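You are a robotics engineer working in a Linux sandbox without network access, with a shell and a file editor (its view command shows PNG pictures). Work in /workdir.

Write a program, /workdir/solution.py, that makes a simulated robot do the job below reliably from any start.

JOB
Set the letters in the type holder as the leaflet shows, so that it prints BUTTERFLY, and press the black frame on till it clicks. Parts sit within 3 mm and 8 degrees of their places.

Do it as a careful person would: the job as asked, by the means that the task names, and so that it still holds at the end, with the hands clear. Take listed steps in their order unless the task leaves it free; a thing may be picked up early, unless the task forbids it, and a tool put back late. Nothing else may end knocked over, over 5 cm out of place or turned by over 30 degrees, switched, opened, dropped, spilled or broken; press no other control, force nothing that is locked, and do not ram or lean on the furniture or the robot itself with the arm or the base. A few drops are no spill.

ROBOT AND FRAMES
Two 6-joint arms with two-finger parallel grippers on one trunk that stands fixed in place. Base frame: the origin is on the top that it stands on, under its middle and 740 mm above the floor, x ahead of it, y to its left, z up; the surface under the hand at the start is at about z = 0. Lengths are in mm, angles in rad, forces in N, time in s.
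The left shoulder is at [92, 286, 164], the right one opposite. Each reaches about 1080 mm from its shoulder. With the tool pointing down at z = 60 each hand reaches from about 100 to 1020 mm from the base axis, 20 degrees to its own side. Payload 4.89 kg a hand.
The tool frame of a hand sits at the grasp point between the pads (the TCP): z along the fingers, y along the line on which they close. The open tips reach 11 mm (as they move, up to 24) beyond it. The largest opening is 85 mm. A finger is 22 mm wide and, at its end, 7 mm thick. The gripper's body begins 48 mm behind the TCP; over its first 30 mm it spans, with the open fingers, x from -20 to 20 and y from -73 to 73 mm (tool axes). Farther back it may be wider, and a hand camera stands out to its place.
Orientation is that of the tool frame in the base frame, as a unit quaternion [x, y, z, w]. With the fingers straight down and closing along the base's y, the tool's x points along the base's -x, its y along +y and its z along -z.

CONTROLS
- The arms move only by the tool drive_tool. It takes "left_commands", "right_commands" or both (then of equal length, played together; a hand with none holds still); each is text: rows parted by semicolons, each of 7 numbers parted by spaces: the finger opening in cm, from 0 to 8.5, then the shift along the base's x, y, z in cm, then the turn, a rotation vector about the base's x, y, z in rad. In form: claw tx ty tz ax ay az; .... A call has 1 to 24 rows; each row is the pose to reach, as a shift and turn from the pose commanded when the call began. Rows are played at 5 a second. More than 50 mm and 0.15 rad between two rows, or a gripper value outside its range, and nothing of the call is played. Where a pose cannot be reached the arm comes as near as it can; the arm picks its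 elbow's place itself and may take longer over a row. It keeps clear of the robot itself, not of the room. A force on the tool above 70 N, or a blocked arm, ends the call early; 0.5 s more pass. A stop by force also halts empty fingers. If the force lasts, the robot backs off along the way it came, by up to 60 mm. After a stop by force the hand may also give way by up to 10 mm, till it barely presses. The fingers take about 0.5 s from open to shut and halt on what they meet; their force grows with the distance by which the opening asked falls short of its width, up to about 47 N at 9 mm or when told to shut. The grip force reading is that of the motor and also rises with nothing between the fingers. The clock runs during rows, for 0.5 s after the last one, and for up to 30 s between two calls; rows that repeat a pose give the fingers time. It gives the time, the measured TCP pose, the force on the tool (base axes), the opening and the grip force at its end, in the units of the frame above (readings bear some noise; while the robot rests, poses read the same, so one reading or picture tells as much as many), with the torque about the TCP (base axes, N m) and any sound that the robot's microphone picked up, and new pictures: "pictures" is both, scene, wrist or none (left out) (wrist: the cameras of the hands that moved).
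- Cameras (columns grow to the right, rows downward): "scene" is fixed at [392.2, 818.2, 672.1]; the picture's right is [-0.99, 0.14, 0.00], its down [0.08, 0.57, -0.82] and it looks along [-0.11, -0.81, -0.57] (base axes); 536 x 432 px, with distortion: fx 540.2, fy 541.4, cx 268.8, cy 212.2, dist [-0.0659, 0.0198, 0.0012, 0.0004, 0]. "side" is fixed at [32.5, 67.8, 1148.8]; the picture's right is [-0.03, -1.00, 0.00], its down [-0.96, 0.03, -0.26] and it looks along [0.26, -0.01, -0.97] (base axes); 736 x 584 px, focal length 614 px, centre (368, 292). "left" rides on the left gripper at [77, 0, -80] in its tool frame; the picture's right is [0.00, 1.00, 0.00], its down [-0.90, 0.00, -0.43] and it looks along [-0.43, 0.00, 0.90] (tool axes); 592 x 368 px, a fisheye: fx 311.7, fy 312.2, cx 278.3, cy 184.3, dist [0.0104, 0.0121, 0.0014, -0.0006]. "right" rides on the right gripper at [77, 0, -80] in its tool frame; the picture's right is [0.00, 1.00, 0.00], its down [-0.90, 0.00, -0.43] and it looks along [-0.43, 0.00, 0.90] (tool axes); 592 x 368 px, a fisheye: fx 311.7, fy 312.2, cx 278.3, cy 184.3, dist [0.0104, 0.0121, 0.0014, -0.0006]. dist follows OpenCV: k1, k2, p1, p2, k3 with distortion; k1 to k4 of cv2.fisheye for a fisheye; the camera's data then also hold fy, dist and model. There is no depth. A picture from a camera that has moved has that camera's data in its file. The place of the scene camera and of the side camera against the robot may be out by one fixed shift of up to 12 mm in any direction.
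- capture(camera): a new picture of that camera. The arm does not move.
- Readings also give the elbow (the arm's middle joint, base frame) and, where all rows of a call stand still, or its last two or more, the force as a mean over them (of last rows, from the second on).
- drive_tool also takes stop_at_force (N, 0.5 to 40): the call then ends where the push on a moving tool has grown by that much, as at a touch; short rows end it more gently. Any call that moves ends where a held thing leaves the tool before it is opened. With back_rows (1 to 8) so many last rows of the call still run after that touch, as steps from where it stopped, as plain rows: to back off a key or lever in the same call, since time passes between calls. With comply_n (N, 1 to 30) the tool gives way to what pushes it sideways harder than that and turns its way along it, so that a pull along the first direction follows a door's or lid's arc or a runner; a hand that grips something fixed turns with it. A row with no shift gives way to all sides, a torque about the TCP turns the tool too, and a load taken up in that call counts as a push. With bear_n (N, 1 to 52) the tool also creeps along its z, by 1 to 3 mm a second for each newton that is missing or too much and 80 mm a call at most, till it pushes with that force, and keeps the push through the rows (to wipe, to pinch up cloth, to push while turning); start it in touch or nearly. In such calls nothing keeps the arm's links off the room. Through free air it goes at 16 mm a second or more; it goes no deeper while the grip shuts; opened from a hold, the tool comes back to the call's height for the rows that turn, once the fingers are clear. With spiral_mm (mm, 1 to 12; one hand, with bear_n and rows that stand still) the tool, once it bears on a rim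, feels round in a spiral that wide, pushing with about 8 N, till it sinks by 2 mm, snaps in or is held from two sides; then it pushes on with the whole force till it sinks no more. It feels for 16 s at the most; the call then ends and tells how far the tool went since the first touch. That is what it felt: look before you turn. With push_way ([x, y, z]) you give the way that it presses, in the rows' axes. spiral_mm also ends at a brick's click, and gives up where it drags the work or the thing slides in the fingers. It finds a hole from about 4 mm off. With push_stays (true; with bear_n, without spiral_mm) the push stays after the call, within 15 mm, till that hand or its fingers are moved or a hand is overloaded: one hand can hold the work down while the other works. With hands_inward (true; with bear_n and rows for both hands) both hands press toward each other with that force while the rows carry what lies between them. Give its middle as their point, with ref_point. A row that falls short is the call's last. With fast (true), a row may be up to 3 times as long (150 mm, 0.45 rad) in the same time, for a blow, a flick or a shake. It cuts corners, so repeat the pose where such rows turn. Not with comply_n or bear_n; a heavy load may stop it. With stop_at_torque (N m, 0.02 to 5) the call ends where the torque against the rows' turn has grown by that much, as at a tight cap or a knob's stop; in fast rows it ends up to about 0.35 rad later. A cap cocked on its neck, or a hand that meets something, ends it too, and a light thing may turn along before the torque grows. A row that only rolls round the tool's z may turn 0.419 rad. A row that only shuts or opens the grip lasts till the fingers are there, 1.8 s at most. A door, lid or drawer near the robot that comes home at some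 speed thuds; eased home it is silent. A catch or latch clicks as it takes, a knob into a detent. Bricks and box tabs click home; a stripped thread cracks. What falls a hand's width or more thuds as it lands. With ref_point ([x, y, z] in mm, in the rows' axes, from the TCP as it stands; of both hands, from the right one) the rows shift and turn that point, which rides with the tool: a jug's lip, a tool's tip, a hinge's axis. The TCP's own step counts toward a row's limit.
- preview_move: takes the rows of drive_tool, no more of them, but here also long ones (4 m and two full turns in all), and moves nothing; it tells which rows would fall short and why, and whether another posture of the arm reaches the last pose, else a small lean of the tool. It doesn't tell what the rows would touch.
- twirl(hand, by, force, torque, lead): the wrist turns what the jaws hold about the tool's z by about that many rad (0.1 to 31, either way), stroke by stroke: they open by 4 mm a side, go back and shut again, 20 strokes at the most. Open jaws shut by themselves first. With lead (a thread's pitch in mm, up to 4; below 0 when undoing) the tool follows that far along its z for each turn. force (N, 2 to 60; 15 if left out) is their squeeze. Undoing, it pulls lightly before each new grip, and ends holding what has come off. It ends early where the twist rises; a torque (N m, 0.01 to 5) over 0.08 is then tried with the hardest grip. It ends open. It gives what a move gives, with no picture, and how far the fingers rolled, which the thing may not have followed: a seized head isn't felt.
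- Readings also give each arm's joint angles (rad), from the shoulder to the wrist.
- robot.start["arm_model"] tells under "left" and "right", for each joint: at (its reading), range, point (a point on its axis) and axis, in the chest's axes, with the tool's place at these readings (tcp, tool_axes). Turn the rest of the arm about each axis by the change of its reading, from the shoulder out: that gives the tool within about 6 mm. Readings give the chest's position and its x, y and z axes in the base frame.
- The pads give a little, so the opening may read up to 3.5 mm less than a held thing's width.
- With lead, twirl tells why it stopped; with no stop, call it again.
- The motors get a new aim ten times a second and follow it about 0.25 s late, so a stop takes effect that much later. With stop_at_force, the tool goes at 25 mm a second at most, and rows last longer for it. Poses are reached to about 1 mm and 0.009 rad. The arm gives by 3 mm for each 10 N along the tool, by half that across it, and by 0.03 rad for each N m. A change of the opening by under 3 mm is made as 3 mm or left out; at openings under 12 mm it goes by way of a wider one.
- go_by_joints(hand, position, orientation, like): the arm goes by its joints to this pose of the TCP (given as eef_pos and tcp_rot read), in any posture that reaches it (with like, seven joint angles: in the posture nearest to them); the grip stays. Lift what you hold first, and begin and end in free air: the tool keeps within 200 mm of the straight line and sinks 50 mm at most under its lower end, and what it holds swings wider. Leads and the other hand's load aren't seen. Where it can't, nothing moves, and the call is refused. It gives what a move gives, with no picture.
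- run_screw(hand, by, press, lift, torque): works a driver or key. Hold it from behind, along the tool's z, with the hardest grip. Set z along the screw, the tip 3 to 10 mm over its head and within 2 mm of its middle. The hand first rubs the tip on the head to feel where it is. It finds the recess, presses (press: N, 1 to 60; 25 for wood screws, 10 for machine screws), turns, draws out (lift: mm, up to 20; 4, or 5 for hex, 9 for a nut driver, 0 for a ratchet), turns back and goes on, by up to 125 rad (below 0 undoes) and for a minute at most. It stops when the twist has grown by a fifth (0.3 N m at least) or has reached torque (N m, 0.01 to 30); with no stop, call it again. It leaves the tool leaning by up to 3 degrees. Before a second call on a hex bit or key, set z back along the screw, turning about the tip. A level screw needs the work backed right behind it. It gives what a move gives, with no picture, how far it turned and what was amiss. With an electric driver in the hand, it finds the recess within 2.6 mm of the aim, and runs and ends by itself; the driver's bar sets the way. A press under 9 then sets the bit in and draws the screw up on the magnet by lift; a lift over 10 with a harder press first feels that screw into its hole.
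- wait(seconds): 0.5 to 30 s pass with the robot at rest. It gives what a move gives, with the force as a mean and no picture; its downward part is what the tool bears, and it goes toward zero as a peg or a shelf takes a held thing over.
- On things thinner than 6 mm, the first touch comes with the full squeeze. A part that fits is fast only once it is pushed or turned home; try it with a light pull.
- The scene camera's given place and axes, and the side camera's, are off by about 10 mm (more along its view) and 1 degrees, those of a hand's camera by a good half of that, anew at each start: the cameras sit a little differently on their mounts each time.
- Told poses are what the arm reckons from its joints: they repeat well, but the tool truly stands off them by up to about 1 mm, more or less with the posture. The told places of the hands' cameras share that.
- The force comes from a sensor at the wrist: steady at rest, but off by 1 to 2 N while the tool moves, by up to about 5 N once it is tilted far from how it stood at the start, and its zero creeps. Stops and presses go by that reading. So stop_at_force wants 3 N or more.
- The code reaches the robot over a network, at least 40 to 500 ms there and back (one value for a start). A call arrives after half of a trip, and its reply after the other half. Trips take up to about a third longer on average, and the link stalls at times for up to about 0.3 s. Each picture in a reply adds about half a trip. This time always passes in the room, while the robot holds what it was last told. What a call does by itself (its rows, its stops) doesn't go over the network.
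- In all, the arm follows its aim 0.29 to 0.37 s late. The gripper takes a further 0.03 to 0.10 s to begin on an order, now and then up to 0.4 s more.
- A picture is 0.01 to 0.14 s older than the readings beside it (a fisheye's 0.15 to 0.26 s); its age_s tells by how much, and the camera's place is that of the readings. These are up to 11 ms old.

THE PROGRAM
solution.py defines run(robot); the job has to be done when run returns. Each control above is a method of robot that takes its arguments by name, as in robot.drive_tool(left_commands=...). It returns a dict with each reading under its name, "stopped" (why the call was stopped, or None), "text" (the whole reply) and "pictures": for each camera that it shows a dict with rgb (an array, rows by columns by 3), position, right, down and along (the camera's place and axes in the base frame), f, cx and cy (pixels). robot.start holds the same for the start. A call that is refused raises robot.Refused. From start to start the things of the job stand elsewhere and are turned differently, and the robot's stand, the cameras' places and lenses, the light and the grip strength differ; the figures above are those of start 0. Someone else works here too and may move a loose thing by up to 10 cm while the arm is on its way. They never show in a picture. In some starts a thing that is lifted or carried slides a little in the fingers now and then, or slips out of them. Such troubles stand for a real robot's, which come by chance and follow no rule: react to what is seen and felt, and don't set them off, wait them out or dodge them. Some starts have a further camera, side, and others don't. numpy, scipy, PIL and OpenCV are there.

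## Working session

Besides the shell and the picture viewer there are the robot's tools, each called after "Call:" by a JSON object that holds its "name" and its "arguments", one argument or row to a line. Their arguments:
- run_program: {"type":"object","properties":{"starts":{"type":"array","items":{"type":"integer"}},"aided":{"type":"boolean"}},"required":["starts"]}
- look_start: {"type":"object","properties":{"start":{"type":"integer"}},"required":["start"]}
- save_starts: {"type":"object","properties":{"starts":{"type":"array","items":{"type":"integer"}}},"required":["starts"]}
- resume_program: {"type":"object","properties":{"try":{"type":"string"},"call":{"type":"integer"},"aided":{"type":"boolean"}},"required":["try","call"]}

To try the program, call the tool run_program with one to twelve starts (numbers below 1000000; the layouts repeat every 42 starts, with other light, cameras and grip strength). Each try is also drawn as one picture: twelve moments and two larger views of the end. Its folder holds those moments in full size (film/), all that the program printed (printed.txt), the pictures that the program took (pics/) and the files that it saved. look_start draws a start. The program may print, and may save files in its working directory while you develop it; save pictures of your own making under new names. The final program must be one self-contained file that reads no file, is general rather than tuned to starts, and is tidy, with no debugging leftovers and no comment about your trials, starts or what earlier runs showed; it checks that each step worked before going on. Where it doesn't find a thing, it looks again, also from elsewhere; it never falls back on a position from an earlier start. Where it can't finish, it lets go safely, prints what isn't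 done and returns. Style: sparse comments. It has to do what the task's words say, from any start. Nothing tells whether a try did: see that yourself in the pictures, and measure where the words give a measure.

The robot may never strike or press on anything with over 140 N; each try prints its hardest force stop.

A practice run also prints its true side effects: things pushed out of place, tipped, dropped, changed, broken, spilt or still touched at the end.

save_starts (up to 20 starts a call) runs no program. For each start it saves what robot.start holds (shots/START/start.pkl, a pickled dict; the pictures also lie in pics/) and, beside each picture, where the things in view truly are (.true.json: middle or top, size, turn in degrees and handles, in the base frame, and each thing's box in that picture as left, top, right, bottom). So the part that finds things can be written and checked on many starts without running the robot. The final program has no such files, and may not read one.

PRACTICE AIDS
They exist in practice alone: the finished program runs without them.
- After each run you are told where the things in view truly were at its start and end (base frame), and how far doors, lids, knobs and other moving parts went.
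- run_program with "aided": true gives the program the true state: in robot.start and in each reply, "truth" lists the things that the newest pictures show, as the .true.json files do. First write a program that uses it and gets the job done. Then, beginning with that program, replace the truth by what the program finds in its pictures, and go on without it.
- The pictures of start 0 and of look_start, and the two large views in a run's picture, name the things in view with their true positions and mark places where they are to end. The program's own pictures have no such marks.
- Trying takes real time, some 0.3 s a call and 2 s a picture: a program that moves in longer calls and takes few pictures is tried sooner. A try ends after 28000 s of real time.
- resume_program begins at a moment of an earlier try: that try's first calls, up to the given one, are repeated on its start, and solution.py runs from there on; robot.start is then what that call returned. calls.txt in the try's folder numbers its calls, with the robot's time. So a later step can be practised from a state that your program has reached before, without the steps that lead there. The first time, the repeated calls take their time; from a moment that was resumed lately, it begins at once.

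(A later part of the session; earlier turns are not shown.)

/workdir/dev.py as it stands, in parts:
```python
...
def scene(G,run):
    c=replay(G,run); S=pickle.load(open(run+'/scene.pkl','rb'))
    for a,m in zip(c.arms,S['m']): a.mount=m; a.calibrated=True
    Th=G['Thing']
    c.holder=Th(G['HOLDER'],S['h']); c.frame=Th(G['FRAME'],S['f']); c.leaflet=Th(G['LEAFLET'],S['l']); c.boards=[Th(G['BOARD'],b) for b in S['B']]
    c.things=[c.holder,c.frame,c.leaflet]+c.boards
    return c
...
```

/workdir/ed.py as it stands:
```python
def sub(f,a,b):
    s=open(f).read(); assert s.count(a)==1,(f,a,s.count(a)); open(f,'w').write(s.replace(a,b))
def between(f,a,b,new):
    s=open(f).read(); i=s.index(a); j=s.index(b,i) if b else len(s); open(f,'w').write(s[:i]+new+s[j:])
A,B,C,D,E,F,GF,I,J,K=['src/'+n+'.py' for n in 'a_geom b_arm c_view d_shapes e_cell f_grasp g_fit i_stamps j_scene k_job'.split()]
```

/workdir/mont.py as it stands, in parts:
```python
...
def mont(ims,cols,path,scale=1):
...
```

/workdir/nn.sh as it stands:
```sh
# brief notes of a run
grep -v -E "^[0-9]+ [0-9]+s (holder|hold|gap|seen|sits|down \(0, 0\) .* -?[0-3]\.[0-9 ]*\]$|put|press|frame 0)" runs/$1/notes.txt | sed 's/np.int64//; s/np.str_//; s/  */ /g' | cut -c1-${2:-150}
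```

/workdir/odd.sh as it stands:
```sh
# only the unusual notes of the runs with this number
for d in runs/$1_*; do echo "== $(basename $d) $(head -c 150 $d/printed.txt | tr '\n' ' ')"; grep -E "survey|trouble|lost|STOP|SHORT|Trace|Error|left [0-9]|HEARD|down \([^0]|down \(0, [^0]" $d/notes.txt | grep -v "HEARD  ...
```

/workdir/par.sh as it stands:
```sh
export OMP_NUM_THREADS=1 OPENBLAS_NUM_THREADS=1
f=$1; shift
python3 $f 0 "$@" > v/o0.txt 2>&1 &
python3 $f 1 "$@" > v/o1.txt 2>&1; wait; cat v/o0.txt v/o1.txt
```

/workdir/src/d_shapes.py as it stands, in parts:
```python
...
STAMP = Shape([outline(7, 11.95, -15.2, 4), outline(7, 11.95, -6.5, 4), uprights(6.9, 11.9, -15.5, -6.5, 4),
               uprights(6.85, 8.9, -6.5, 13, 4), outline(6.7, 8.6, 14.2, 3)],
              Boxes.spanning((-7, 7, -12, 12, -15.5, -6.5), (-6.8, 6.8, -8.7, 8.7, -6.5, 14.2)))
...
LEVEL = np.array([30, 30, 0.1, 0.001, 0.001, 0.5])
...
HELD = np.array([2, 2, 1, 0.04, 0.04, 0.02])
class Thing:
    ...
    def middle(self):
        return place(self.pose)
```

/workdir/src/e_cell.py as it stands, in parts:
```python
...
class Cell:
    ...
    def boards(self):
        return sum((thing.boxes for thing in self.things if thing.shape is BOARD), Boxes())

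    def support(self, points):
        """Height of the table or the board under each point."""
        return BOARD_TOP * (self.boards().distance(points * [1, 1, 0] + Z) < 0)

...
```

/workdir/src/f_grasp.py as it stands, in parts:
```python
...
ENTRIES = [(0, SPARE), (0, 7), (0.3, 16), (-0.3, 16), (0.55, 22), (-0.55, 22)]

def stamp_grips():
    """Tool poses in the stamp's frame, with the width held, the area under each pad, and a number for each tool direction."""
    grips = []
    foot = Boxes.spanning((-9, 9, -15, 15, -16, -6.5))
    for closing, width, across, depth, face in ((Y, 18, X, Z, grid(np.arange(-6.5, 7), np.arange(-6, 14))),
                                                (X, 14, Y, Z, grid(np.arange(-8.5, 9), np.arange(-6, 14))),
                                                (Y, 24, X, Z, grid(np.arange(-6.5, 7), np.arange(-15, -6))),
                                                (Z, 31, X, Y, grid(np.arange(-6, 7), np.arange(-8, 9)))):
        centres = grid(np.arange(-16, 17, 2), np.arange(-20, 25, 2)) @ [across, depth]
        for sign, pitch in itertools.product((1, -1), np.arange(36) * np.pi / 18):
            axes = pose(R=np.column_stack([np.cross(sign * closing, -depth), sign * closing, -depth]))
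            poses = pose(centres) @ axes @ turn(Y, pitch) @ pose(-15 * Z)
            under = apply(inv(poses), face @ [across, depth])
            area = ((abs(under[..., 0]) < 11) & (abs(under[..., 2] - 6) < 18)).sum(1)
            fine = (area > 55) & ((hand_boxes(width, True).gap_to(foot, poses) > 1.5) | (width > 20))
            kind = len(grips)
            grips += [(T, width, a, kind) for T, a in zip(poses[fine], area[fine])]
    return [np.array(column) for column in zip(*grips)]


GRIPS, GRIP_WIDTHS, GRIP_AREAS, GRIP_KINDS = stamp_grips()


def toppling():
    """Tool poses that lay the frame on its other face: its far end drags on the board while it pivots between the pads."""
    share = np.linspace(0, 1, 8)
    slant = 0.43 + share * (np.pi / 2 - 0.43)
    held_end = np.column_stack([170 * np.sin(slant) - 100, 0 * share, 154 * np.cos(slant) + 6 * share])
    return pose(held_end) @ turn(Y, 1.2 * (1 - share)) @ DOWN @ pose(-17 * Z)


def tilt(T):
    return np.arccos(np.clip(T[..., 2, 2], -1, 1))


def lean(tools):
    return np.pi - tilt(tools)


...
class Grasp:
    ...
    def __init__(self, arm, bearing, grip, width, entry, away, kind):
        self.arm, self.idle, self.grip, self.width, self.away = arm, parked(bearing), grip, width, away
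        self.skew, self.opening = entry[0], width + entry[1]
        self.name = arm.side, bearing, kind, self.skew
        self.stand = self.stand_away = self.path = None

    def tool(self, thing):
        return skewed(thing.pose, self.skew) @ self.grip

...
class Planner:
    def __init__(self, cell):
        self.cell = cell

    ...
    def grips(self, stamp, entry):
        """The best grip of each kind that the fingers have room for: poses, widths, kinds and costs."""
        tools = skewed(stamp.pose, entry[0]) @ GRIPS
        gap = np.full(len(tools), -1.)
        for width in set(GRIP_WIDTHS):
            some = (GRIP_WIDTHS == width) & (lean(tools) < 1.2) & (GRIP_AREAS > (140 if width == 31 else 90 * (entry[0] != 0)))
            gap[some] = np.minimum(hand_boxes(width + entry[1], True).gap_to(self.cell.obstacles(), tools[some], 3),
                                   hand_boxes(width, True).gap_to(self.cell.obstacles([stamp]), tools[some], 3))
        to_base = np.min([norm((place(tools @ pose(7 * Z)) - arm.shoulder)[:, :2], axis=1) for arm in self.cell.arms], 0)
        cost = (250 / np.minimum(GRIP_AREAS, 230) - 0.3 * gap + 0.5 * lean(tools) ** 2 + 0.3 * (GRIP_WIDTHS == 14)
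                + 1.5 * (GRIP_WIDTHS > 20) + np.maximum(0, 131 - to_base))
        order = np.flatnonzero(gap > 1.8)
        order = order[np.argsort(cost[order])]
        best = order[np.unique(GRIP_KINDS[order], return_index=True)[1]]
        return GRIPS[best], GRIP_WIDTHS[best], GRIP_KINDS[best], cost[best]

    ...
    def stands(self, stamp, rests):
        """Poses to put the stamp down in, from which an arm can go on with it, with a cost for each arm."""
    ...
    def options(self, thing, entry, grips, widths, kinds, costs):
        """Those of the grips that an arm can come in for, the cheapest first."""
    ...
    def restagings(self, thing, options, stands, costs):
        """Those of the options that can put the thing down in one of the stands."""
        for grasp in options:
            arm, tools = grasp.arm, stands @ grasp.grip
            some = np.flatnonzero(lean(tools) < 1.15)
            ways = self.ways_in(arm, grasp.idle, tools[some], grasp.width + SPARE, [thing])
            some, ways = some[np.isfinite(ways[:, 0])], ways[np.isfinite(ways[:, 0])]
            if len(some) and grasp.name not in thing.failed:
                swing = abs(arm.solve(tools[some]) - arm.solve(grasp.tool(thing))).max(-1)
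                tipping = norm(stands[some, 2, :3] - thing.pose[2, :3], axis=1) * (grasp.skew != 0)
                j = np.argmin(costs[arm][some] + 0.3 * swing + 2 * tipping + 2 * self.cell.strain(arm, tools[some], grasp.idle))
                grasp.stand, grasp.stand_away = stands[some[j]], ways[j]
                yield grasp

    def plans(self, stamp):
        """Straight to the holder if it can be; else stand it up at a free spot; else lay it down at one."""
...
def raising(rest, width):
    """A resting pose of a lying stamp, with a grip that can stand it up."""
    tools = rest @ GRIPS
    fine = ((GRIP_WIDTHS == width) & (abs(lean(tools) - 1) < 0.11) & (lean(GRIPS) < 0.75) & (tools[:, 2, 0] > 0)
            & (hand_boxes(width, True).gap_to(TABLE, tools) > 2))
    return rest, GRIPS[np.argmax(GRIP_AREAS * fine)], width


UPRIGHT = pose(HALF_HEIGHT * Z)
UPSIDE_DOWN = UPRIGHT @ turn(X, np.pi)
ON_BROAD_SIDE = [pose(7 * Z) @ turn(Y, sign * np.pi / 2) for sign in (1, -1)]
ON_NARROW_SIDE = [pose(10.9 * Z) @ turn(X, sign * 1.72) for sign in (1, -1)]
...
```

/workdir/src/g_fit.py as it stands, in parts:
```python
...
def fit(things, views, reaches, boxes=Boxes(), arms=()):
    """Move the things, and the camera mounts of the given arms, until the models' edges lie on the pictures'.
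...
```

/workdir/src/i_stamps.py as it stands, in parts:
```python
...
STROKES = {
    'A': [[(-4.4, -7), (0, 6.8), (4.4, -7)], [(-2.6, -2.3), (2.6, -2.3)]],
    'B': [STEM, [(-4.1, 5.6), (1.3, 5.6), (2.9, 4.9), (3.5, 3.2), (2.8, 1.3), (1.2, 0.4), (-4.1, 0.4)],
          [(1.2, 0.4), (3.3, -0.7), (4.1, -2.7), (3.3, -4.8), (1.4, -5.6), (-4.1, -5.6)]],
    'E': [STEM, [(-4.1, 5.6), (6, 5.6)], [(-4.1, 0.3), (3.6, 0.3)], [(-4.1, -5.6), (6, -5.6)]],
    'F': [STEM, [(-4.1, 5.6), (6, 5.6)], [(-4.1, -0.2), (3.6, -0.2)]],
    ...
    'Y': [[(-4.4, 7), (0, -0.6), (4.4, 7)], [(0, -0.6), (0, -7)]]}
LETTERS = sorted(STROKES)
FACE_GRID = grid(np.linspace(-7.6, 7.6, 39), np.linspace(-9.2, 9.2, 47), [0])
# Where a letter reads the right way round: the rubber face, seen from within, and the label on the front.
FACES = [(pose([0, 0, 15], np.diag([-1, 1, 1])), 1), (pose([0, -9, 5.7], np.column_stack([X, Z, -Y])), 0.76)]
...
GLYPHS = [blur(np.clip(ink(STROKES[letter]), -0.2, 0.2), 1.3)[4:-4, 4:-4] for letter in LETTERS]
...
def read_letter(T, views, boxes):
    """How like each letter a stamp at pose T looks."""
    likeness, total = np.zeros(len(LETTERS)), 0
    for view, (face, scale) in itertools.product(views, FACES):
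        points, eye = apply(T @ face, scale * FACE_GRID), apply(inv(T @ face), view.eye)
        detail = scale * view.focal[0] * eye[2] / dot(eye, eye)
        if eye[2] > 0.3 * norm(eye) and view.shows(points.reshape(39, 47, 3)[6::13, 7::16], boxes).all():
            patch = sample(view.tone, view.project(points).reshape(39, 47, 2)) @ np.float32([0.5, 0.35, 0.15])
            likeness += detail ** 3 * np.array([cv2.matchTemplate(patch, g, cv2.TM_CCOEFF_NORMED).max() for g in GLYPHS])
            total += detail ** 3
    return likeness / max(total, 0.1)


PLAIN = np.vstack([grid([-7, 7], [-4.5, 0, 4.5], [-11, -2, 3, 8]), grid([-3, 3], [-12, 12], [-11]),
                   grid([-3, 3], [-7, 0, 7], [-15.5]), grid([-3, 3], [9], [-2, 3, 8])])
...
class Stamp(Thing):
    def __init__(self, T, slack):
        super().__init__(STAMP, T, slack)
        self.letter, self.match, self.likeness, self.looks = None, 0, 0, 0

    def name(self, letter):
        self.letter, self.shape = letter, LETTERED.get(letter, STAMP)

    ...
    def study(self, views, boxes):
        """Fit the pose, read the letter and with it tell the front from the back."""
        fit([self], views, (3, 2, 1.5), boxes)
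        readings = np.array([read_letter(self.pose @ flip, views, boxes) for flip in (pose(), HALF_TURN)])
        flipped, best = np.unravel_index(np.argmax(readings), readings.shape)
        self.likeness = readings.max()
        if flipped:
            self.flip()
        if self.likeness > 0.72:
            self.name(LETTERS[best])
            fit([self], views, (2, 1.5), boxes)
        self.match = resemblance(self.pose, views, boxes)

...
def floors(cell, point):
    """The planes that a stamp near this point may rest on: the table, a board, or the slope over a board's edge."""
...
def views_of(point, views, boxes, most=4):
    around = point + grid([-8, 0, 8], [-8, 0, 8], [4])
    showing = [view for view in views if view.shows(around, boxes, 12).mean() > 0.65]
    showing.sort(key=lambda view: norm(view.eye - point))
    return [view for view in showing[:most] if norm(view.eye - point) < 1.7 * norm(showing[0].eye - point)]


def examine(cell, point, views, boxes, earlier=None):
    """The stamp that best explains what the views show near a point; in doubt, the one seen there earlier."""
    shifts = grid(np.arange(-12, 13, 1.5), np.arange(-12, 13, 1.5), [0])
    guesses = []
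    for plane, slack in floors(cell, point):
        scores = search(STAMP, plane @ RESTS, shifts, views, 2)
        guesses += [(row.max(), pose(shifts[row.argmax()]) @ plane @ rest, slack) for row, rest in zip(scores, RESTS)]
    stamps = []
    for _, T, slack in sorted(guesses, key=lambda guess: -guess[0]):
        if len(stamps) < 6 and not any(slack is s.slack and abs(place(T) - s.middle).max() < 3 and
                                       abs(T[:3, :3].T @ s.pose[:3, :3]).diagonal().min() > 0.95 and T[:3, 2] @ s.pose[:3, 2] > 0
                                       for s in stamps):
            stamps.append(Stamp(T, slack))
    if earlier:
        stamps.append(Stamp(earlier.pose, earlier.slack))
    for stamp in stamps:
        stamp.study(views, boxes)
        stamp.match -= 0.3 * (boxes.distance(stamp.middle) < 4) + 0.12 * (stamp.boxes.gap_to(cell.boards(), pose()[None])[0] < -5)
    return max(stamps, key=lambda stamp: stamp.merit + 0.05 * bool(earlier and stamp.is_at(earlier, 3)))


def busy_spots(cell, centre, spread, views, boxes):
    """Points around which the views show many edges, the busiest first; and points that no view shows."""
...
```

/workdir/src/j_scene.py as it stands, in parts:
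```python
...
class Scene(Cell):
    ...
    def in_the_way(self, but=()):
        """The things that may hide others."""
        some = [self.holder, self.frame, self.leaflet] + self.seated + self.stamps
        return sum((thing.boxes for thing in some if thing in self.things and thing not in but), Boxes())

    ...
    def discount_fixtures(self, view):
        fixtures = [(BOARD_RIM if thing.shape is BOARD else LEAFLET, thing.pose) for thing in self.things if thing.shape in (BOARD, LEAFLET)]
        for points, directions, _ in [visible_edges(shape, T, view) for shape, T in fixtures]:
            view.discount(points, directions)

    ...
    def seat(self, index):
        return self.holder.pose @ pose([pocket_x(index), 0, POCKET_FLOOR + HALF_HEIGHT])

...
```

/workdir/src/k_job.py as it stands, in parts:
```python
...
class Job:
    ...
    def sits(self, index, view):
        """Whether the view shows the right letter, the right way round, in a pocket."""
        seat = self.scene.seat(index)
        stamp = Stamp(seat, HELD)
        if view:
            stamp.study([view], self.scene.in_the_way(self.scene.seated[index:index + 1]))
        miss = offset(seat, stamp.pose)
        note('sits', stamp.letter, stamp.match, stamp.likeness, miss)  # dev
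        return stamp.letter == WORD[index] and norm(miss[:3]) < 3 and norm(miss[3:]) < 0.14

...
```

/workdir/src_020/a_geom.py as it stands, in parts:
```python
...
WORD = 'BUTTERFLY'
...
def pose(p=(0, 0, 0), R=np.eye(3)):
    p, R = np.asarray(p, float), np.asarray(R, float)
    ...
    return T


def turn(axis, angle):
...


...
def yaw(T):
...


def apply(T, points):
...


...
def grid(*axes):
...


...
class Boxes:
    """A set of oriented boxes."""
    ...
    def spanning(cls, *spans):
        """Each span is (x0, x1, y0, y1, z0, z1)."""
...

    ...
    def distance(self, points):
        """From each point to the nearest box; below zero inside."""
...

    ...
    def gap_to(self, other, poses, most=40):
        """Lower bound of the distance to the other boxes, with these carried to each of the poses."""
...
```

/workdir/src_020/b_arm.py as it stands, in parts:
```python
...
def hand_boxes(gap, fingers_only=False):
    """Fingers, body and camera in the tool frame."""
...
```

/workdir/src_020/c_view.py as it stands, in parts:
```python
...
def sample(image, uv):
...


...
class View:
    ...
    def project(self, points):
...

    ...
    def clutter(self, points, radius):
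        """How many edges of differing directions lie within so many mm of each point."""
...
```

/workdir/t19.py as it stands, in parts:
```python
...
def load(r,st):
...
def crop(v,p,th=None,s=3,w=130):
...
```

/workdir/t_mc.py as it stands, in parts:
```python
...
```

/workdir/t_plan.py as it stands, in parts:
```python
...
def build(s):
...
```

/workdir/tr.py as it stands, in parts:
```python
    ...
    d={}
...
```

```bash
cd /workdir; cat v/mc.txt; bash odd.sh 031 110 10; echo; grep -n -A28 "> Y" runs/031_start156/notes.txt | sed 's/np.int64//; s/np.str_//; s/  */ /g' | cut -c1-130 | head -45
```

```text
NONE 24 1 [   4. -132.   16.] -154 7.3
NONE 28 1 [-19. 157.  24.] 55 2.8
NONE 23 5 [  6. 109.  11.] 171 3.8
NONE 31 1 [-60. 121.  16.] 17 4.0
NONE 32 1 [  9. -99.  16.] -82 5.0
NONE 16 1 [42.  8. 16.] -88 3.5
NONE 12 4 [-46.  72.  11.] 54 1.4
NONE 38 1 [-17. 102.  16.] 12 4.3
NONE 38 1 [  -1. -100.   16.] -43 2.5
NONE 12 5 [ 49. -32.  11.] 124 4.4
NONE 33 1 [-47. 152.  24.] 51 2.8
NONE 7 1 [44. 93. 16.] -68 5.5
NONE 34 1 [ 82. 125.  16.] 66 0.5
49 {(18, 0): 15, (14, 0): 14, None: 13, (24, 0): 4, (31, 0): 3}
NONE 8 1 [-61. 150.  24.] -136 2.8
NONE 30 1 [-38.  90.  16.] 59 2.4
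NONE 27 1 [ 44. -45.  16.] 133 3.5
NONE 22 1 [ -12. -159.   24.] 57 2.8
NONE 24 1 [43. 60. 16.] 100 3.5
NONE 18 1 [  53. -153.   24.] -154 2.8
NONE 23 1 [ 36. 118.  15.] 32 3.6
NONE 32 1 [ -20. -137.   24.] -16 2.8
54 {(31, 0): 7, None: 8, (24, 0.3): 1, (18, 0): 18, (14, 0): 14, (24, 0): 4, (31, 0.3): 1, (31, 0.55): 1}
== 031_start126 BUTTERFLY is set, and the frame has clicked on. calls 255 real 869 cpu 100 
31 92s survey [317.35 -97.51 -0.02] [ 458.14 -330.62 16.88] True VLAPEYUBTFT? V A P
85 247s trouble the grip missed
139 386s down (-0.9, 0) [-0.26 -0.14 7.3 ]
169 453s down (-0.9, 0) [-1.68 -0.01 6.95]
178 465s down (0, -0.9) [-0.23 -1.05 4.89]
== 031_start140 BUTTERFLY is set, and the frame has clicked on. calls 197 real 739 cpu 70 
35 110s survey [267.01 -46.86 -0.02] [ 371.81 -306.9 16.9 ] True TARPLYVETUBF A P V
115 339s down (-0.9, 0) [-0.19 0.21 0.88]
157 436s down (-0.9, 0) [-0.6 -0.23 1.05]
194 520s STOP stopped in row 1 (right hand): the held thing left the tool; the commanded pose is now the
== 031_start142 BUTTERFLY is set, and the frame has clicked on. calls 166 real 643 cpu 64 
31 88s survey [316.96 -96.97 -0.03] [ 441.99 -362.4 16.8 ] True BPVATLUYRTFE P V A
== 031_start154 BUTTERFLY is set, and the frame has clicked on. calls 219 real 842 cpu 94 
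32 91s survey [316.66 3.15 -0.02] [ 432.94 -272.08 16.82] True VPTALRTUFB?? V P A
== 031_start156 Not done (no stamp Y is to be seen): the letters Y are not set, and the frame is not on. calls 275 real 1194 cpu 163 
32 107s survey [317.17 2.86 -0.01] [ 436.85 -252.27 16.96] True TRVYAPBTUFL? V A P
124 422s trouble the fingers would meet the letter before
148 496s trouble no room for the fingers
157 534s STOP stopped in row 1 (right hand): the held thing left the tool; the commanded pose is now the
157 534s left 9.90
160 540s lost [189.8 47.9 120.5]
206 677s STOP stopped in row 1 (left hand): the held thing left the tool; the commanded pose is now the 
206 677s left 9.60
209 682s lost [407.7 232.3 120.1]
222 720s lost [316.31 72.23 37.61]
== 031_start178 Not done (no stamp R is to be seen): the letters RFLY are not set, and the frame is not on. calls 271 real 1072 cpu 165 
43 149s survey [317.25 2.97 -0.01] [ 441.05 -222. 16.73] True VAURPLEB????? V A P
123 392s trouble the grip missed

135:201 659s > Y [410.65 234.22 23.33] 0 ('left', 0.7, 'setting', 0) False
136-203 669s seen Y 0.71 0.96 [ 0.33 0.07 0. -0. -0. 0.01]
137-205 675s gap 18.00
138-206 677s STOP stopped in row 1 (left hand): the held thing left the tool; the commanded pose is now the 
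139-206 677s left 9.60
140-209 682s lost [407.7 232.3 120.1]
141-210 685s search Y ?55,-6:0.47 ?302,80:0.49 Y410,233:0.90
142:210 685s > Y [410.71 233.79 23.5 ] 0 ('left', 0.7, 'setting', 0) False
143-211 689s seen Y 0.70 0.97 [-0.18 0.17 0.01 -0. 0. -0.01]
144-213 695s gap 18.00
145-215 704s holder 0.53 [ 0.37 0.35 0.38 0. -0. -0.01]
146-215 704s holder 0.39 [ -1.06 -24.65 0.2 0. 0. -0.05]
147-215 704s hold [0.38 0.45] [ 0.58 0.14 -0.13 0.01 -0. -0. ]
148-217 708s holder 0.56 [ 0.84 0.04 0.51 0. -0. 0.01]
149-217 708s hold [0.5 0.5] [ 0.27 -0.07 -0.2 0. -0. 0. ]
150-219 713s down (0, 0) [ 0.49 0.07 -0.02]
151-221 717s holder 0.60 [-0.81 0.21 -0.13 0. 0. -0. ]
152-221 717s sits None 0.25 0.00 [ 0.09 -0.21 0.3 -0.01 0.01 -0. ]
153-222 720s sits None 0.30 0.00 [ 0.26 -1. 0.14 -0. 0. 0. ]
154-222 720s lost [316.31 72.23 37.61]
155-223 723s search Y ?55,-6:0.47 Y315,71:0.78
156:223 723s > Y [315.18 71.11 47.77] 4 ('left', 0.7, 'setting', 0) False
157-225 731s search Y ?55,-6:0.47
158-226 734s search Y ?55,-6:0.47
159-227 739s search Y ?55,-6:0.47
160-228 744s search Y ?55,-6:0.47
161-229 749s search Y ?55,-6:0.47
162-230 754s search Y ?55,-6:0.47
163-231 758s search Y ?55,-6:0.47
164-232 764s search Y ?55,-6:0.47
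165-233 768s search Y ?55,-6:0.47
166-234 773s search Y ?55,-6:0.47
167-235 777s search Y ?55,-6:0.47
168-237 782s search Y ?55,-6:0.47
169-238 787s search Y ?55,-6:0.47
170-239 790s search Y ?55,-6:0.47
171-240 794s search Y ?55,-6:0.47
172-241 799s search Y ?55,-6:0.47
173-243 806s search Y ?55,-6:0.47
174-244 809s search Y ?55,-6:0.47
175-245 814s search Y ?55,-6:0.47
176-249 827s search Y ?55,-6:0.47
177-251 837s search Y ?55,-6:0.47
178-253 844s search Y ?55,-6:0.47
179-254 849s search Y ?55,-6:0.47
```

```bash
cd /workdir && bash nn.sh 031_start178 150 | head -70
```

```text
43 149s survey [317.25 2.97 -0.01] [ 441.05 -222. 16.73] True VAURPLEB????? V A P
43 149s > B [422.69 392.17 23.5 ] 0 ('left', 0.7, 'setting', 0) False
54 202s > U [ 276.41 -319.58 23.42] 0 ('left', 0.7, 'setting', 0) False
66 232s search T ?339,137:0.69 ?504,-133:0.68 ?218,357:0.58 ?323,-94:0.51 ?206,-205:0.58
68 239s search T ?504,-133:0.68 ?218,357:0.58 ?323,-94:0.51 ?206,-205:0.58 ?339,137:0.57
69 245s search T ?218,357:0.58 ?323,-94:0.51 ?206,-205:0.58 ?339,137:0.57 ?505,-133:0.47
71 251s search T ?323,-94:0.51 ?206,-205:0.58 ?339,137:0.57 ?505,-133:0.47 ?218,357:0.59
73 257s search T ?323,-94:0.51 ?206,-205:0.58 ?339,137:0.57 ?505,-133:0.47 T218,357:0.73
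73 257s > T [218.42 357.57 7. ] 90 ('right', 0.7, (1079), 0) [450. 240. 15.]
88 293s > T [449.65 239.35 15. ] 90 ('right', 0.7, (1683), 0) [450. 240. 23.5]
99 322s > T [449.9 239.56 23.5 ] 0 ('left', 0.7, 'setting', 0) False
114 365s search T ?323,-94:0.51 ?339,137:0.57 ?505,-133:0.47
117 370s search T ?323,-94:0.51 ?505,-133:0.47 Y340,137:0.64
118 375s search T ?505,-133:0.47 Y340,137:0.64
118 375s search T ?505,-133:0.47 Y340,137:0.64
118 375s > Y [340.04 137.88 6.99] 90 ('left', 0.7, (2302), 0) [450. 220. 23.5]
123 392s trouble the grip missed
124 396s search T ?505,-133:0.47 ?395,84:0.58
125 401s search T ?505,-133:0.47 ?395,84:0.62
126 405s search T ?505,-133:0.47 Y395,84:0.74
127 409s search T ?505,-133:0.47 Y395,84:0.74
128 414s search T ?505,-133:0.47 Y395,84:0.82
129 418s search T ?505,-133:0.47 Y395,84:0.82
130 422s search T ?505,-133:0.47 Y395,84:0.82
130 422s > Y [395.64 84.32 7. ] 90 ('left', 0.7, (2302), 0) [450. 220. 23.5]
140 455s search T ?505,-133:0.47
143 462s search T ?505,-133:0.47
145 467s search T ?505,-133:0.47
148 474s search T ?505,-133:0.47 ?-84,262:0.46
150 478s search T ?505,-133:0.47
153 486s search T ?505,-133:0.47
155 493s search T ?505,-133:0.47
165 520s search T ?205,-205:0.69 ?504,-133:0.63
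166 530s search T ?504,-133:0.63 ?205,-205:0.51 ?214,-223:0.47
167 535s search T ?205,-205:0.51 ?214,-223:0.47 ?504,-133:0.57
167 535s search T ?205,-205:0.51 ?214,-223:0.47 ?504,-133:0.57
167 535s > None [ 504.24 -133.64 6.99] 90 ('right', 0.7, (1246), 0) [450. -40. 7.]
178 568s search T ?205,-205:0.51 ?214,-223:0.47 ?448,-40:0.65
180 572s search T ?205,-205:0.51 ?214,-223:0.47 T449,-40:0.92
180 572s > T [449.18 -40.39 6.99] 90 ('right', 0.7, (3576), 0) [450. -40. 15.5]
191 599s > T [449.78 -40.67 15.5 ] 0 ('right', 0.7, 'setting', 0) False
204 631s > E [391.51 313.73 23.5 ] 0 ('left', 0.7, 'setting', 0) False
217 669s search R ?205,-205:0.51
220 678s search R 
231 705s search R ?205,-205:0.65
232 714s search R ?205,-205:0.52
234 718s search R F205,-205:0.81
234 718s > F [ 205.6 -205.12 7.01] 90 ('left', 1.4, (409), 0) [190. -40. 15.5]
250 758s search R 
260 785s search R 
269 818s search R 
```

```bash
cd /workdir && cat > t31.py <<'E'
from t19 import *
ims=[]
L,job,s,V=load('031_start156',7)
p=np.array([316,72,50.])
for k in (217,221,222): ims.append(crop(V[k],p,None,2))
for k in (221,222):
    v=V[k]; T=s.seat(8); st=Stamp(T,HELD); boxes=s.in_the_way(s.seated[8:9])
    print([ (t.letter,t.middle.round().tolist()) for t in s.stamps if norm(t.middle-p)<60])
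L,job,s,V=load('031_start178','s')
for p in np.array([144,142,15.]),np.array([94,198,15.]):
    W=[v for k,v in V.items() if k<44]
    boxes=s.in_the_way(s.stamps)
    for v in W: s.discount_fixtures(v)
    some=views_of(p,W,boxes); print([(v.call,round(norm(v.eye-p))) for v in some])
    e=examine(s,p,some,boxes); print(e.merit,e.match,e.likeness,e.letter,e.middle,tilt(e.pose))
    sp,_=busy_spots(s,s.holder.middle,(330,470),W,boxes); print([q for q in sp if norm(q-p)<50])
    print('clutter',s.clutter.boxes.distance(p*[1,1,0]))
    ims+=[crop(v,p,e) for v in some[:3]]
mont(ims,3,'v/a.png')
E
python3 t31.py
```

```text
[(None, [303.0, 81.0, 39.0])]
[(None, [303.0, 81.0, 39.0])]
[(42, 229), (40, 303)]
0.6097955949763403 0.4653407434181475 0.7944548515581928 R [143.1  141.89  15.48] 1.5380640482299255e-05
[array([143.25, 140.97,  16.  ])]
clutter 379.38107491017524
[(42, 236), (37, 354)]
0.8353569232584855 0.555445027874328 0.9299118953841575 L [ 95.22 198.04  15.48] 7.53801113604007e-05
[array([ 99.25, 196.97,  16.  ]), array([ 83.25, 184.97,  16.  ]), array([ 87.25, 212.97,  16.  ])]
clutter 360.18051030004386
```

View /workdir/v/a.png

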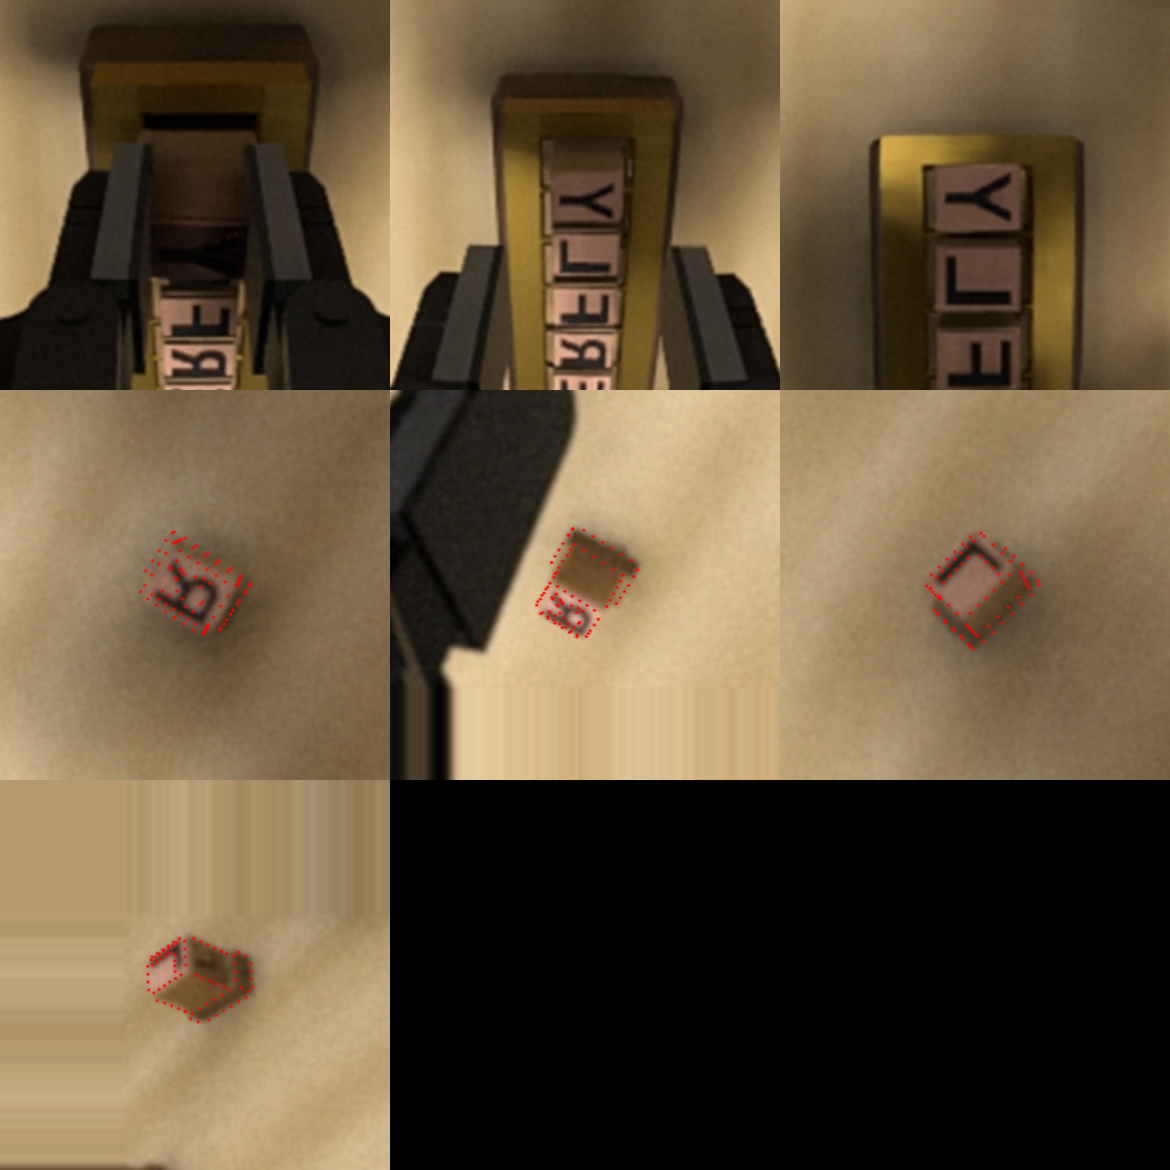

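```bash
cd /workdir && cat > t31.py <<'E'
from t19 import *
ims=[]
for st in ('s',2,3,4):
    L,job,s,V=load('031_start178',st)
    print(st,[(t.letter,t.middle[:2].round().tolist(),round(float(t.merit),2),round(float(t.likeness),2)) for t in s.stamps if t.middle[0]<200])
for p in np.array([144,142,15.]),np.array([94,198,15.]):
  for lo,hi in (145,156),(250,270):
    W=[v for k,v in V.items() if lo<k<=hi]
    boxes=s.in_the_way(s.stamps)
    for v in W: s.discount_fixtures(v)
    some=views_of(p,W,boxes); print([(v.call,round(norm(v.eye-p))) for v in some])
    if not some: continue
    e=examine(s,p,some,boxes); print(e.merit,e.match,e.likeness,e.letter,e.middle,tilt(e.pose))
    sp,_=busy_spots(s,s.holder.middle+200*Y,(330,320),W,boxes); print([q for q in sp if norm(q-p)<50])
    ims+=[crop(v,p,e) for v in some[:2]]
mont(ims,4,'v/a.png')
E
python3 t31.py; sed -n '140,166p' runs/031_start178/calls.txt | cut -c1-60
```

```text
s [('R', [144.0, 142.0], 0.87, 0.95), ('L', [95.0, 198.0], 0.83, 0.93)]
2 [('R', [144.0, 142.0], 0.87, 0.95), ('L', [95.0, 198.0], 0.83, 0.93)]
3 [('L', [95.0, 198.0], 0.82, 0.93)]
4 [('L', [95.0, 198.0], 0.82, 0.93)]
[(150, 295)]
0.689165725621346 0.5150558641447259 0.8241098614766201 R [142.51 142.59  15.5 ] 2.133890507356187e-05
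[]
[(268, 230)]
0.48629710848137647 0.4086524861554793 0.7276446223258972 P [142.6  140.86  15.5 ] 2.269191960148111e-05
[array([147.27, 142.96,  16.  ]), array([127.27, 142.96,  16.  ]), array([147.27, 122.96,  16.  ])]
[(150, 239), (148, 247)]
0.8387417936589164 0.5667217799699668 0.9220200136889497 L [ 94.67 198.37  15.46] 0.0001024238845872577
[array([ 95.27, 198.96,  16.  ]), array([ 75.27, 202.96,  16.  ]), array([115.27, 194.96,  16.  ]), array([ 87.27, 218.96,  16.  ])]
[(268, 237)]
0.8050130507831146 0.5066706082706024 0.9483424425125122 L [ 95.14 197.89  15.5 ] 1.2683558197050677e-05
[array([ 95.27, 194.96,  16.  ]), array([ 91.27, 214.96,  16.  ])]
140 454.6 s drive_tool
141 456.4 s preview_move
142 459.0 s drive_tool
143 462.3 s drive_tool
144 463.4 s preview_move
145 467.4 s drive_tool
146 468.6 s preview_move
147 472.8 s drive_tool
148 474.5 s drive_tool
149 476.0 s preview_move
150 478.2 s drive_tool
151 479.9 s preview_move
152 483.2 s drive_tool
153 486.2 s drive_tool
154 491.3 s drive_tool
155 493.1 s drive_tool
156 498.0 s drive_tool
157 502.4 s drive_tool
158 505.1 s drive_tool
159 507.6 s drive_tool
160 510.1 s drive_tool
161 510.8 s preview_move
162 513.8 s drive_tool
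163 514.4 s preview_move
164 516.6 s drive_tool
165 520.2 s drive_tool
166 529.8 s drive_tool
```

View /workdir/v/a.png

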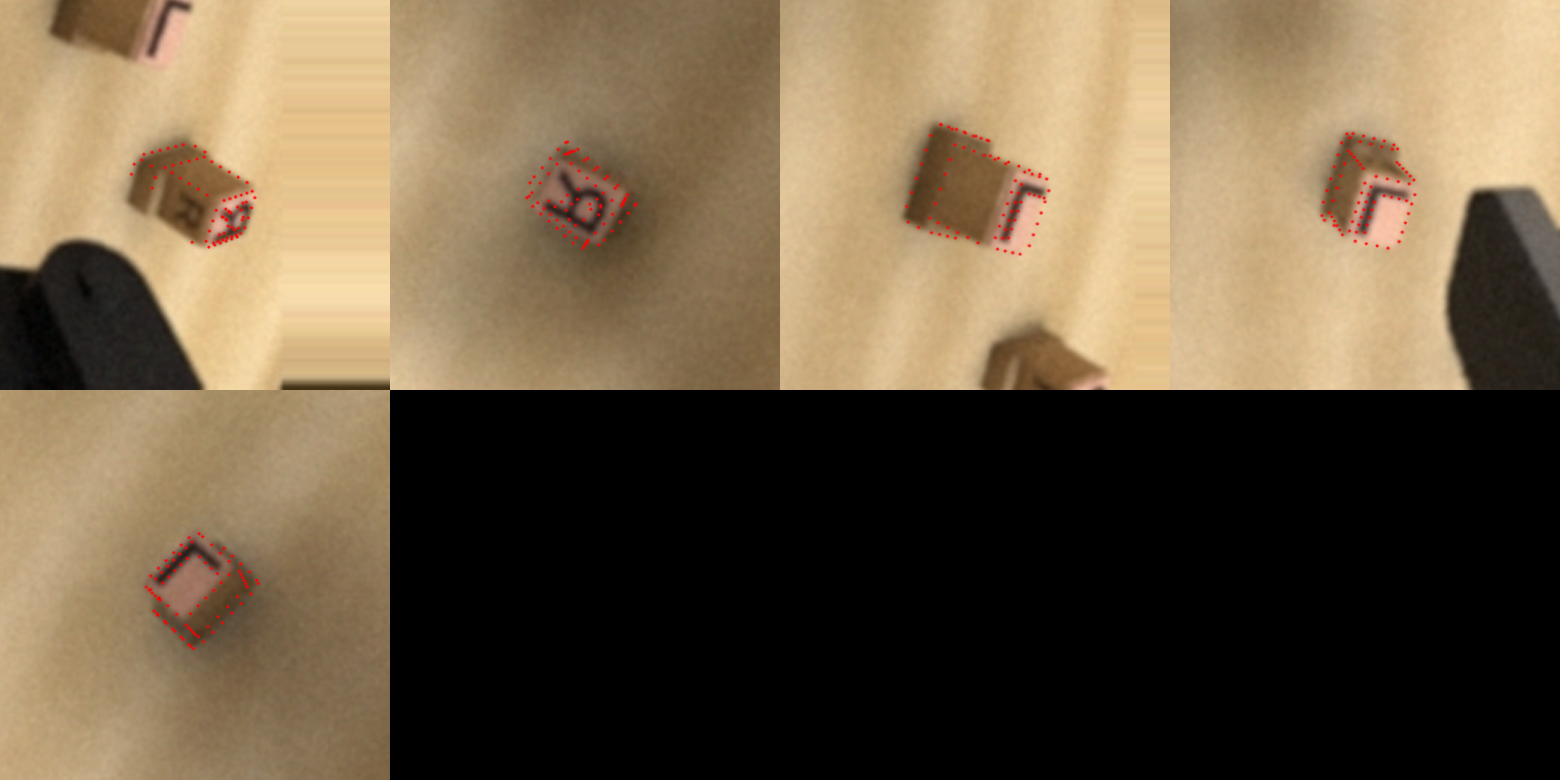

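```bash
cd /workdir && python3 - <<'E'
from ed import *
sub(I,'''PLAIN = np.vstack''','''def spot_letter(plane, view):
    """The upright stamp, near the origin of a plane, whose letter best fits the view."""
    steps, matches = 0.8 * np.arange(-27, 28), []
    for T in plane @ turn(Z, np.arange(36) * np.pi / 18) @ UPRIGHT:
        patch = sample(view.tone, view.project(apply(T @ FACES[0][0], grid(steps, steps, [0]))).reshape(55, 55, 2)) @ GREY
        for letter, glyph in zip(LETTERS, GLYPHS):
            _, likeness, _, (j, i) = cv2.minMaxLoc(cv2.matchTemplate(patch, glyph[::2, ::2].copy(), cv2.TM_CCOEFF_NORMED))
            matches.append((likeness, T, [-steps[i] - 6, steps[j] + 7.6, 0], letter))
    _, T, shift, letter = max(matches, key=lambda match: match[0])
    return Stamp(T @ pose(shift), LEVEL, letter)


PLAIN = np.vstack''')
sub(I,"@ np.float32([0.5, 0.35, 0.15])","@ GREY")
sub(I,"LETTERS = sorted(STROKES)\n","LETTERS = sorted(STROKES)\nGREY = np.float32([0.5, 0.35, 0.15])\n")
sub(I,'''    def __init__(self, T, slack):
        super().__init__(STAMP, T, slack)
        self.letter, self.match, self.likeness, self.looks = None, 0, 0, 0
''','''    def __init__(self, T, slack, letter=None):
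        super().__init__(STAMP, T, slack)
        self.match, self.likeness, self.looks = 0, 0, 0
        self.name(letter)
''')
sub(I,'''        if self.likeness > 0.72:
            self.name(LETTERS[best])
            fit(''','''        self.name(LETTERS[best] if self.likeness > 0.72 else None)
        if self.letter:
            fit(''')
sub(I,'''    if earlier:
        stamps.append(Stamp(earlier.pose, earlier.slack))
    for stamp in stamps:
        stamp.study(views, boxes)
        stamp.match -= 0.3 * (boxes.distance(stamp.middle) < 4) + 0.12 * (stamp.boxes.gap_to(cell.boards(), pose()[None])[0] < -5)
    return max(''','''    if earlier:
        stamps.append(Stamp(earlier.pose, earlier.slack, earlier.letter))
    by_letter = [spot_letter(plane, views[0]) for plane, slack in floors(cell, point) if slack is LEVEL]
    for stamp in stamps + by_letter:
        stamp.study(views, boxes)
        stamp.match -= 0.3 * (boxes.distance(stamp.middle) < 4) + 0.12 * (stamp.boxes.gap_to(cell.boards(), pose()[None])[0] < -5)
    stamps += [stamp for stamp in by_letter if stamp.likeness > 0.85]
    return max(''')
sub(K,"stamp.study([view], self.scene.in_the_way(self.scene.seated[index:index + 1]))","stamp.study([view], self.scene.in_the_way(self.scene.stamps))")
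sub(K,"stamp = Stamp(seat, HELD)\n","stamp = Stamp(seat, HELD, WORD[index])\n")
sub(K,"""        seat = self.scene.seat(index)
        stamp = Stamp(seat, HELD, WORD[index])
        if view:
            stamp.study""","""        seat = self.scene.seat(index)
        stamp = Stamp(seat, HELD)
        if view:
            stamp.study""")
E
cat > t32.py <<'E'
from t19 import *
import time
L,job,s,V=load('031_start178',4)
p=np.array([144,142,15.]); boxes=s.in_the_way(s.stamps)
for k,v in V.items():
    if views_of(p,[v],boxes) and norm(v.eye-p)<330:
        s.discount_fixtures(v); t=time.time(); e=spot_letter(pose([147,138,0]),v); t=time.time()-t
        print(k,round(norm(v.eye-p)),e.letter,e.middle,round(np.degrees(yaw(e.pose))),round(t,2),end=' | ')
        e=examine(s,p+[3,-4,0],[v],boxes); print(e.letter,e.middle,round(e.merit,2),round(e.likeness,2))
E
python3 t32.py
cat > t33.py <<'E'
from t_plan import *
rests=[UPRIGHT,UPSIDE_DOWN,*ON_BROAD_SIDE,*ON_NARROW_SIDE]
for s,r,p,a in [(24,1,[4,-132,0],-154),(27,1,[44,-45,0],133),(23,5,[6,109,0],171),(12,5,[49,-32,0],124),(23,1,[36,118,0],32)]:
    c,stamps=build(s); P=Planner(c)
    for st in stamps:
        if st.name not in 'apv': c.things.remove(st)
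    p=c.holder.middle+p; T=pose(p)@turn(Z,np.radians(a))@rests[r]; T[2,3]+=c.support(p)
    e=Thing(STAMP,T); c.things.append(e); print(s,r)
    for entry in ENTRIES:
        g=P.grips(e,entry); o=P.options(e,entry,*g)
        print('  ',entry,dict(zip(*[x.tolist() for x in np.unique(g[1],return_counts=True)])),len(o),sorted(set(round(float(lean(x.tool(e))),1) for x in o)))
    g=next(P.plans(e),None); print(g and (g.name,g.width))
E
python3 t33.py
```

```text
40 303 R [143.4 142.4  15.5] -90 0.05 | R [143.68 142.28  15.5 ] 0.85 0.92
42 229 R [144.2 141.6  15.5] -90 0.05 | R [143.78 141.97  15.5 ] 0.81 0.95
129 267 R [144.2 142.4  15.5] -90 0.05 | R [143.87 142.28  15.5 ] 0.77 0.95
130 266 R [144.2 141.6  15.5] -90 0.05 | R [143.84 141.54  15.5 ] 0.72 0.91
150 295 R [142.6 142.4  15.5] -90 0.05 | R [142.58 142.53  15.5 ] 0.68 0.82
268 230 R [143.4 141.6  15.5] -90 0.03 | R [143.85 142.    15.5 ] 0.79 0.96
24 1
   (0, 12) {24: 26} 82 [0.0, 0.2, 0.3, 0.5, 0.7, 0.9, 1.0]
   (0, 7) {24: 26} 83 [0.0, 0.2, 0.3, 0.5, 0.7, 0.9, 1.0]
   (0.3, 16) {24: 26} 88 [0.0, 0.2, 0.3, 0.5, 0.7, 0.9, 1.0]
   (-0.3, 16) {24: 26} 85 [0.0, 0.2, 0.3, 0.5, 0.7, 0.9, 1.0]
   (0.55, 22) {24: 26} 93 [0.0, 0.2, 0.3, 0.5, 0.7, 0.9, 1.0]
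   (-0.55, 22) {24: 26} 88 [0.0, 0.2, 0.3, 0.5, 0.7, 0.9, 1.0]
None
27 1
   (0, 12) {} 0 []
   (0, 7) {24: 2} 6 [0.0]
   (0.3, 16) {24: 4} 20 [0.0, 0.2]
   (-0.3, 16) {} 0 []
   (0.55, 22) {24: 22} 92 [0.0, 0.2, 0.3, 0.5, 0.7, 0.9]
   (-0.55, 22) {} 0 []
None
23 5
   (0, 12) {} 0 []
   (0, 7) {} 0 []
   (0.3, 16) {} 0 []
   (-0.3, 16) {} 0 []
   (0.55, 22) {} 0 []
   (-0.55, 22) {} 0 []
None
12 5
   (0, 12) {} 0 []
   (0, 7) {} 0 []
   (0.3, 16) {} 0 []
   (-0.3, 16) {} 0 []
   (0.55, 22) {} 0 []
   (-0.55, 22) {} 0 []
None
23 1
   (0, 12) {24: 26} 99 [0.0, 0.2, 0.3, 0.5, 0.7, 0.9, 1.0]
   (0, 7) {24: 26} 99 [0.0, 0.2, 0.3, 0.5, 0.7, 0.9, 1.0]
   (0.3, 16) {24: 26} 65 [0.0, 0.2, 0.3, 0.5, 0.7, 0.9, 1.0]
   (-0.3, 16) {24: 24} 102 [0.0, 0.2, 0.3, 0.5, 0.7, 0.9]
   (0.55, 22) {24: 26} 60 [0.0, 0.2, 0.3, 0.5, 0.7, 0.9]
   (-0.55, 22) {24: 24} 93 [0.0, 0.2, 0.3, 0.5, 0.7, 0.9]
None
```

```bash
cd /workdir && python3 - <<'E'
from ed import *
between(F,'def stamp_grips','def toppling','''def stamp_grips():
    """Tool poses in the stamp's frame, with the width held, the area under each pad, a cost, and a number for each tool direction."""
    grips = []
    foot = Boxes.spanning((-9, 9, -15, 15, -16, -6.5))
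    for closing, width, across, depth, face, cost in ((Y, 18, X, Z, grid(np.arange(-6.5, 7), np.arange(-6, 14)), 0),
                                                      (X, 14, Y, Z, grid(np.arange(-8.5, 9), np.arange(-6, 14)), 0.3),
                                                      (Y, 24, X, Z, grid(np.arange(-6.5, 7), np.arange(-15, -6)), 1.5),
                                                      (X, 14, Y, Z, grid(np.arange(-11.5, 12), np.arange(-15, -6)), 2.5),
                                                      (Z, 31, X, Y, grid(np.arange(-6, 7), np.arange(-8, 9)), 1.5)):
        centres = grid(np.arange(-16, 17, 2), np.arange(-20, 25, 2)) @ [across, depth]
        for sign, pitch in itertools.product((1, -1), np.arange(36) * np.pi / 18):
            axes = pose(R=np.column_stack([np.cross(sign * closing, -depth), sign * closing, -depth]))
            poses = pose(centres) @ axes @ turn(Y, pitch) @ pose(-15 * Z)
            under = apply(inv(poses), face @ [across, depth])
            area = ((abs(under[..., 0]) < 11) & (abs(under[..., 2] - 6) < 18)).sum(1)
            fine = (area > (140 if width == 31 else 55)) & ((hand_boxes(width, True).gap_to(foot, poses) > 1.5) | (cost > 1))
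            kind = len(grips)
            grips += [(T, width, a, cost, kind) for T, a in zip(poses[fine], area[fine])]
    return [np.array(column) for column in zip(*grips)]


GRIPS, GRIP_WIDTHS, GRIP_AREAS, GRIP_COSTS, GRIP_KINDS = stamp_grips()


''')
sub(F,"(GRIP_AREAS > (140 if width == 31 else 90 * (entry[0] != 0)))","(GRIP_AREAS > 90 * (entry[0] != 0))")
sub(F,"""        cost = (250 / np.minimum(GRIP_AREAS, 230) - 0.3 * gap + 0.5 * lean(tools) ** 2 + 0.3 * (GRIP_WIDTHS == 14)
                + 1.5 * (GRIP_WIDTHS > 20) + np.maximum(0, 131 - to_base))
""","""        cost = GRIP_COSTS + 250 / np.minimum(GRIP_AREAS, 230) - 0.3 * gap + 0.5 * lean(tools) ** 2 + np.maximum(0, 131 - to_base)
""")
sub(F,"fine = ((GRIP_WIDTHS == width) & (abs","fine = ((GRIP_WIDTHS == width) & (GRIP_COSTS < 1) & (abs")
sub(F,'''        """Those of the options that can put the thing down in one of the stands."""
        for grasp in options:
            arm, tools = grasp.arm, stands @ grasp.grip
''','''        """Those of the options that can put the thing down in one of the stands; one that is upside down may fall the last bit."""
        for grasp in options:
            arm, tools = grasp.arm, pose(8 * (tilt(thing.pose) > 2.5) * Z) @ stands @ grasp.grip
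''')
E
python3 t33.py | grep -v "^   "; (bash par.sh t_mc.py 0 400 > v/mc.txt 2>&1; bash par.sh t_plan.py > v/plan.txt) ; cat v/mc.txt v/plan.txt
```

```text
24 1
(('right', 0.7, np.int64(28140), 0), np.int64(14))
27 1
(('right', 0.7, np.int64(22499), 0), np.int64(14))
23 5
(('left', 0.7, np.int64(19790), 0), np.int64(14))
12 5
(('right', 0.7, np.int64(19790), 0), np.int64(14))
23 1
(('left', 0.7, np.int64(14882), 0), np.int64(24))
Still running in the background as job /tmp/bash_jobs.1000/1211666e0ad9 (pid 21755).
```

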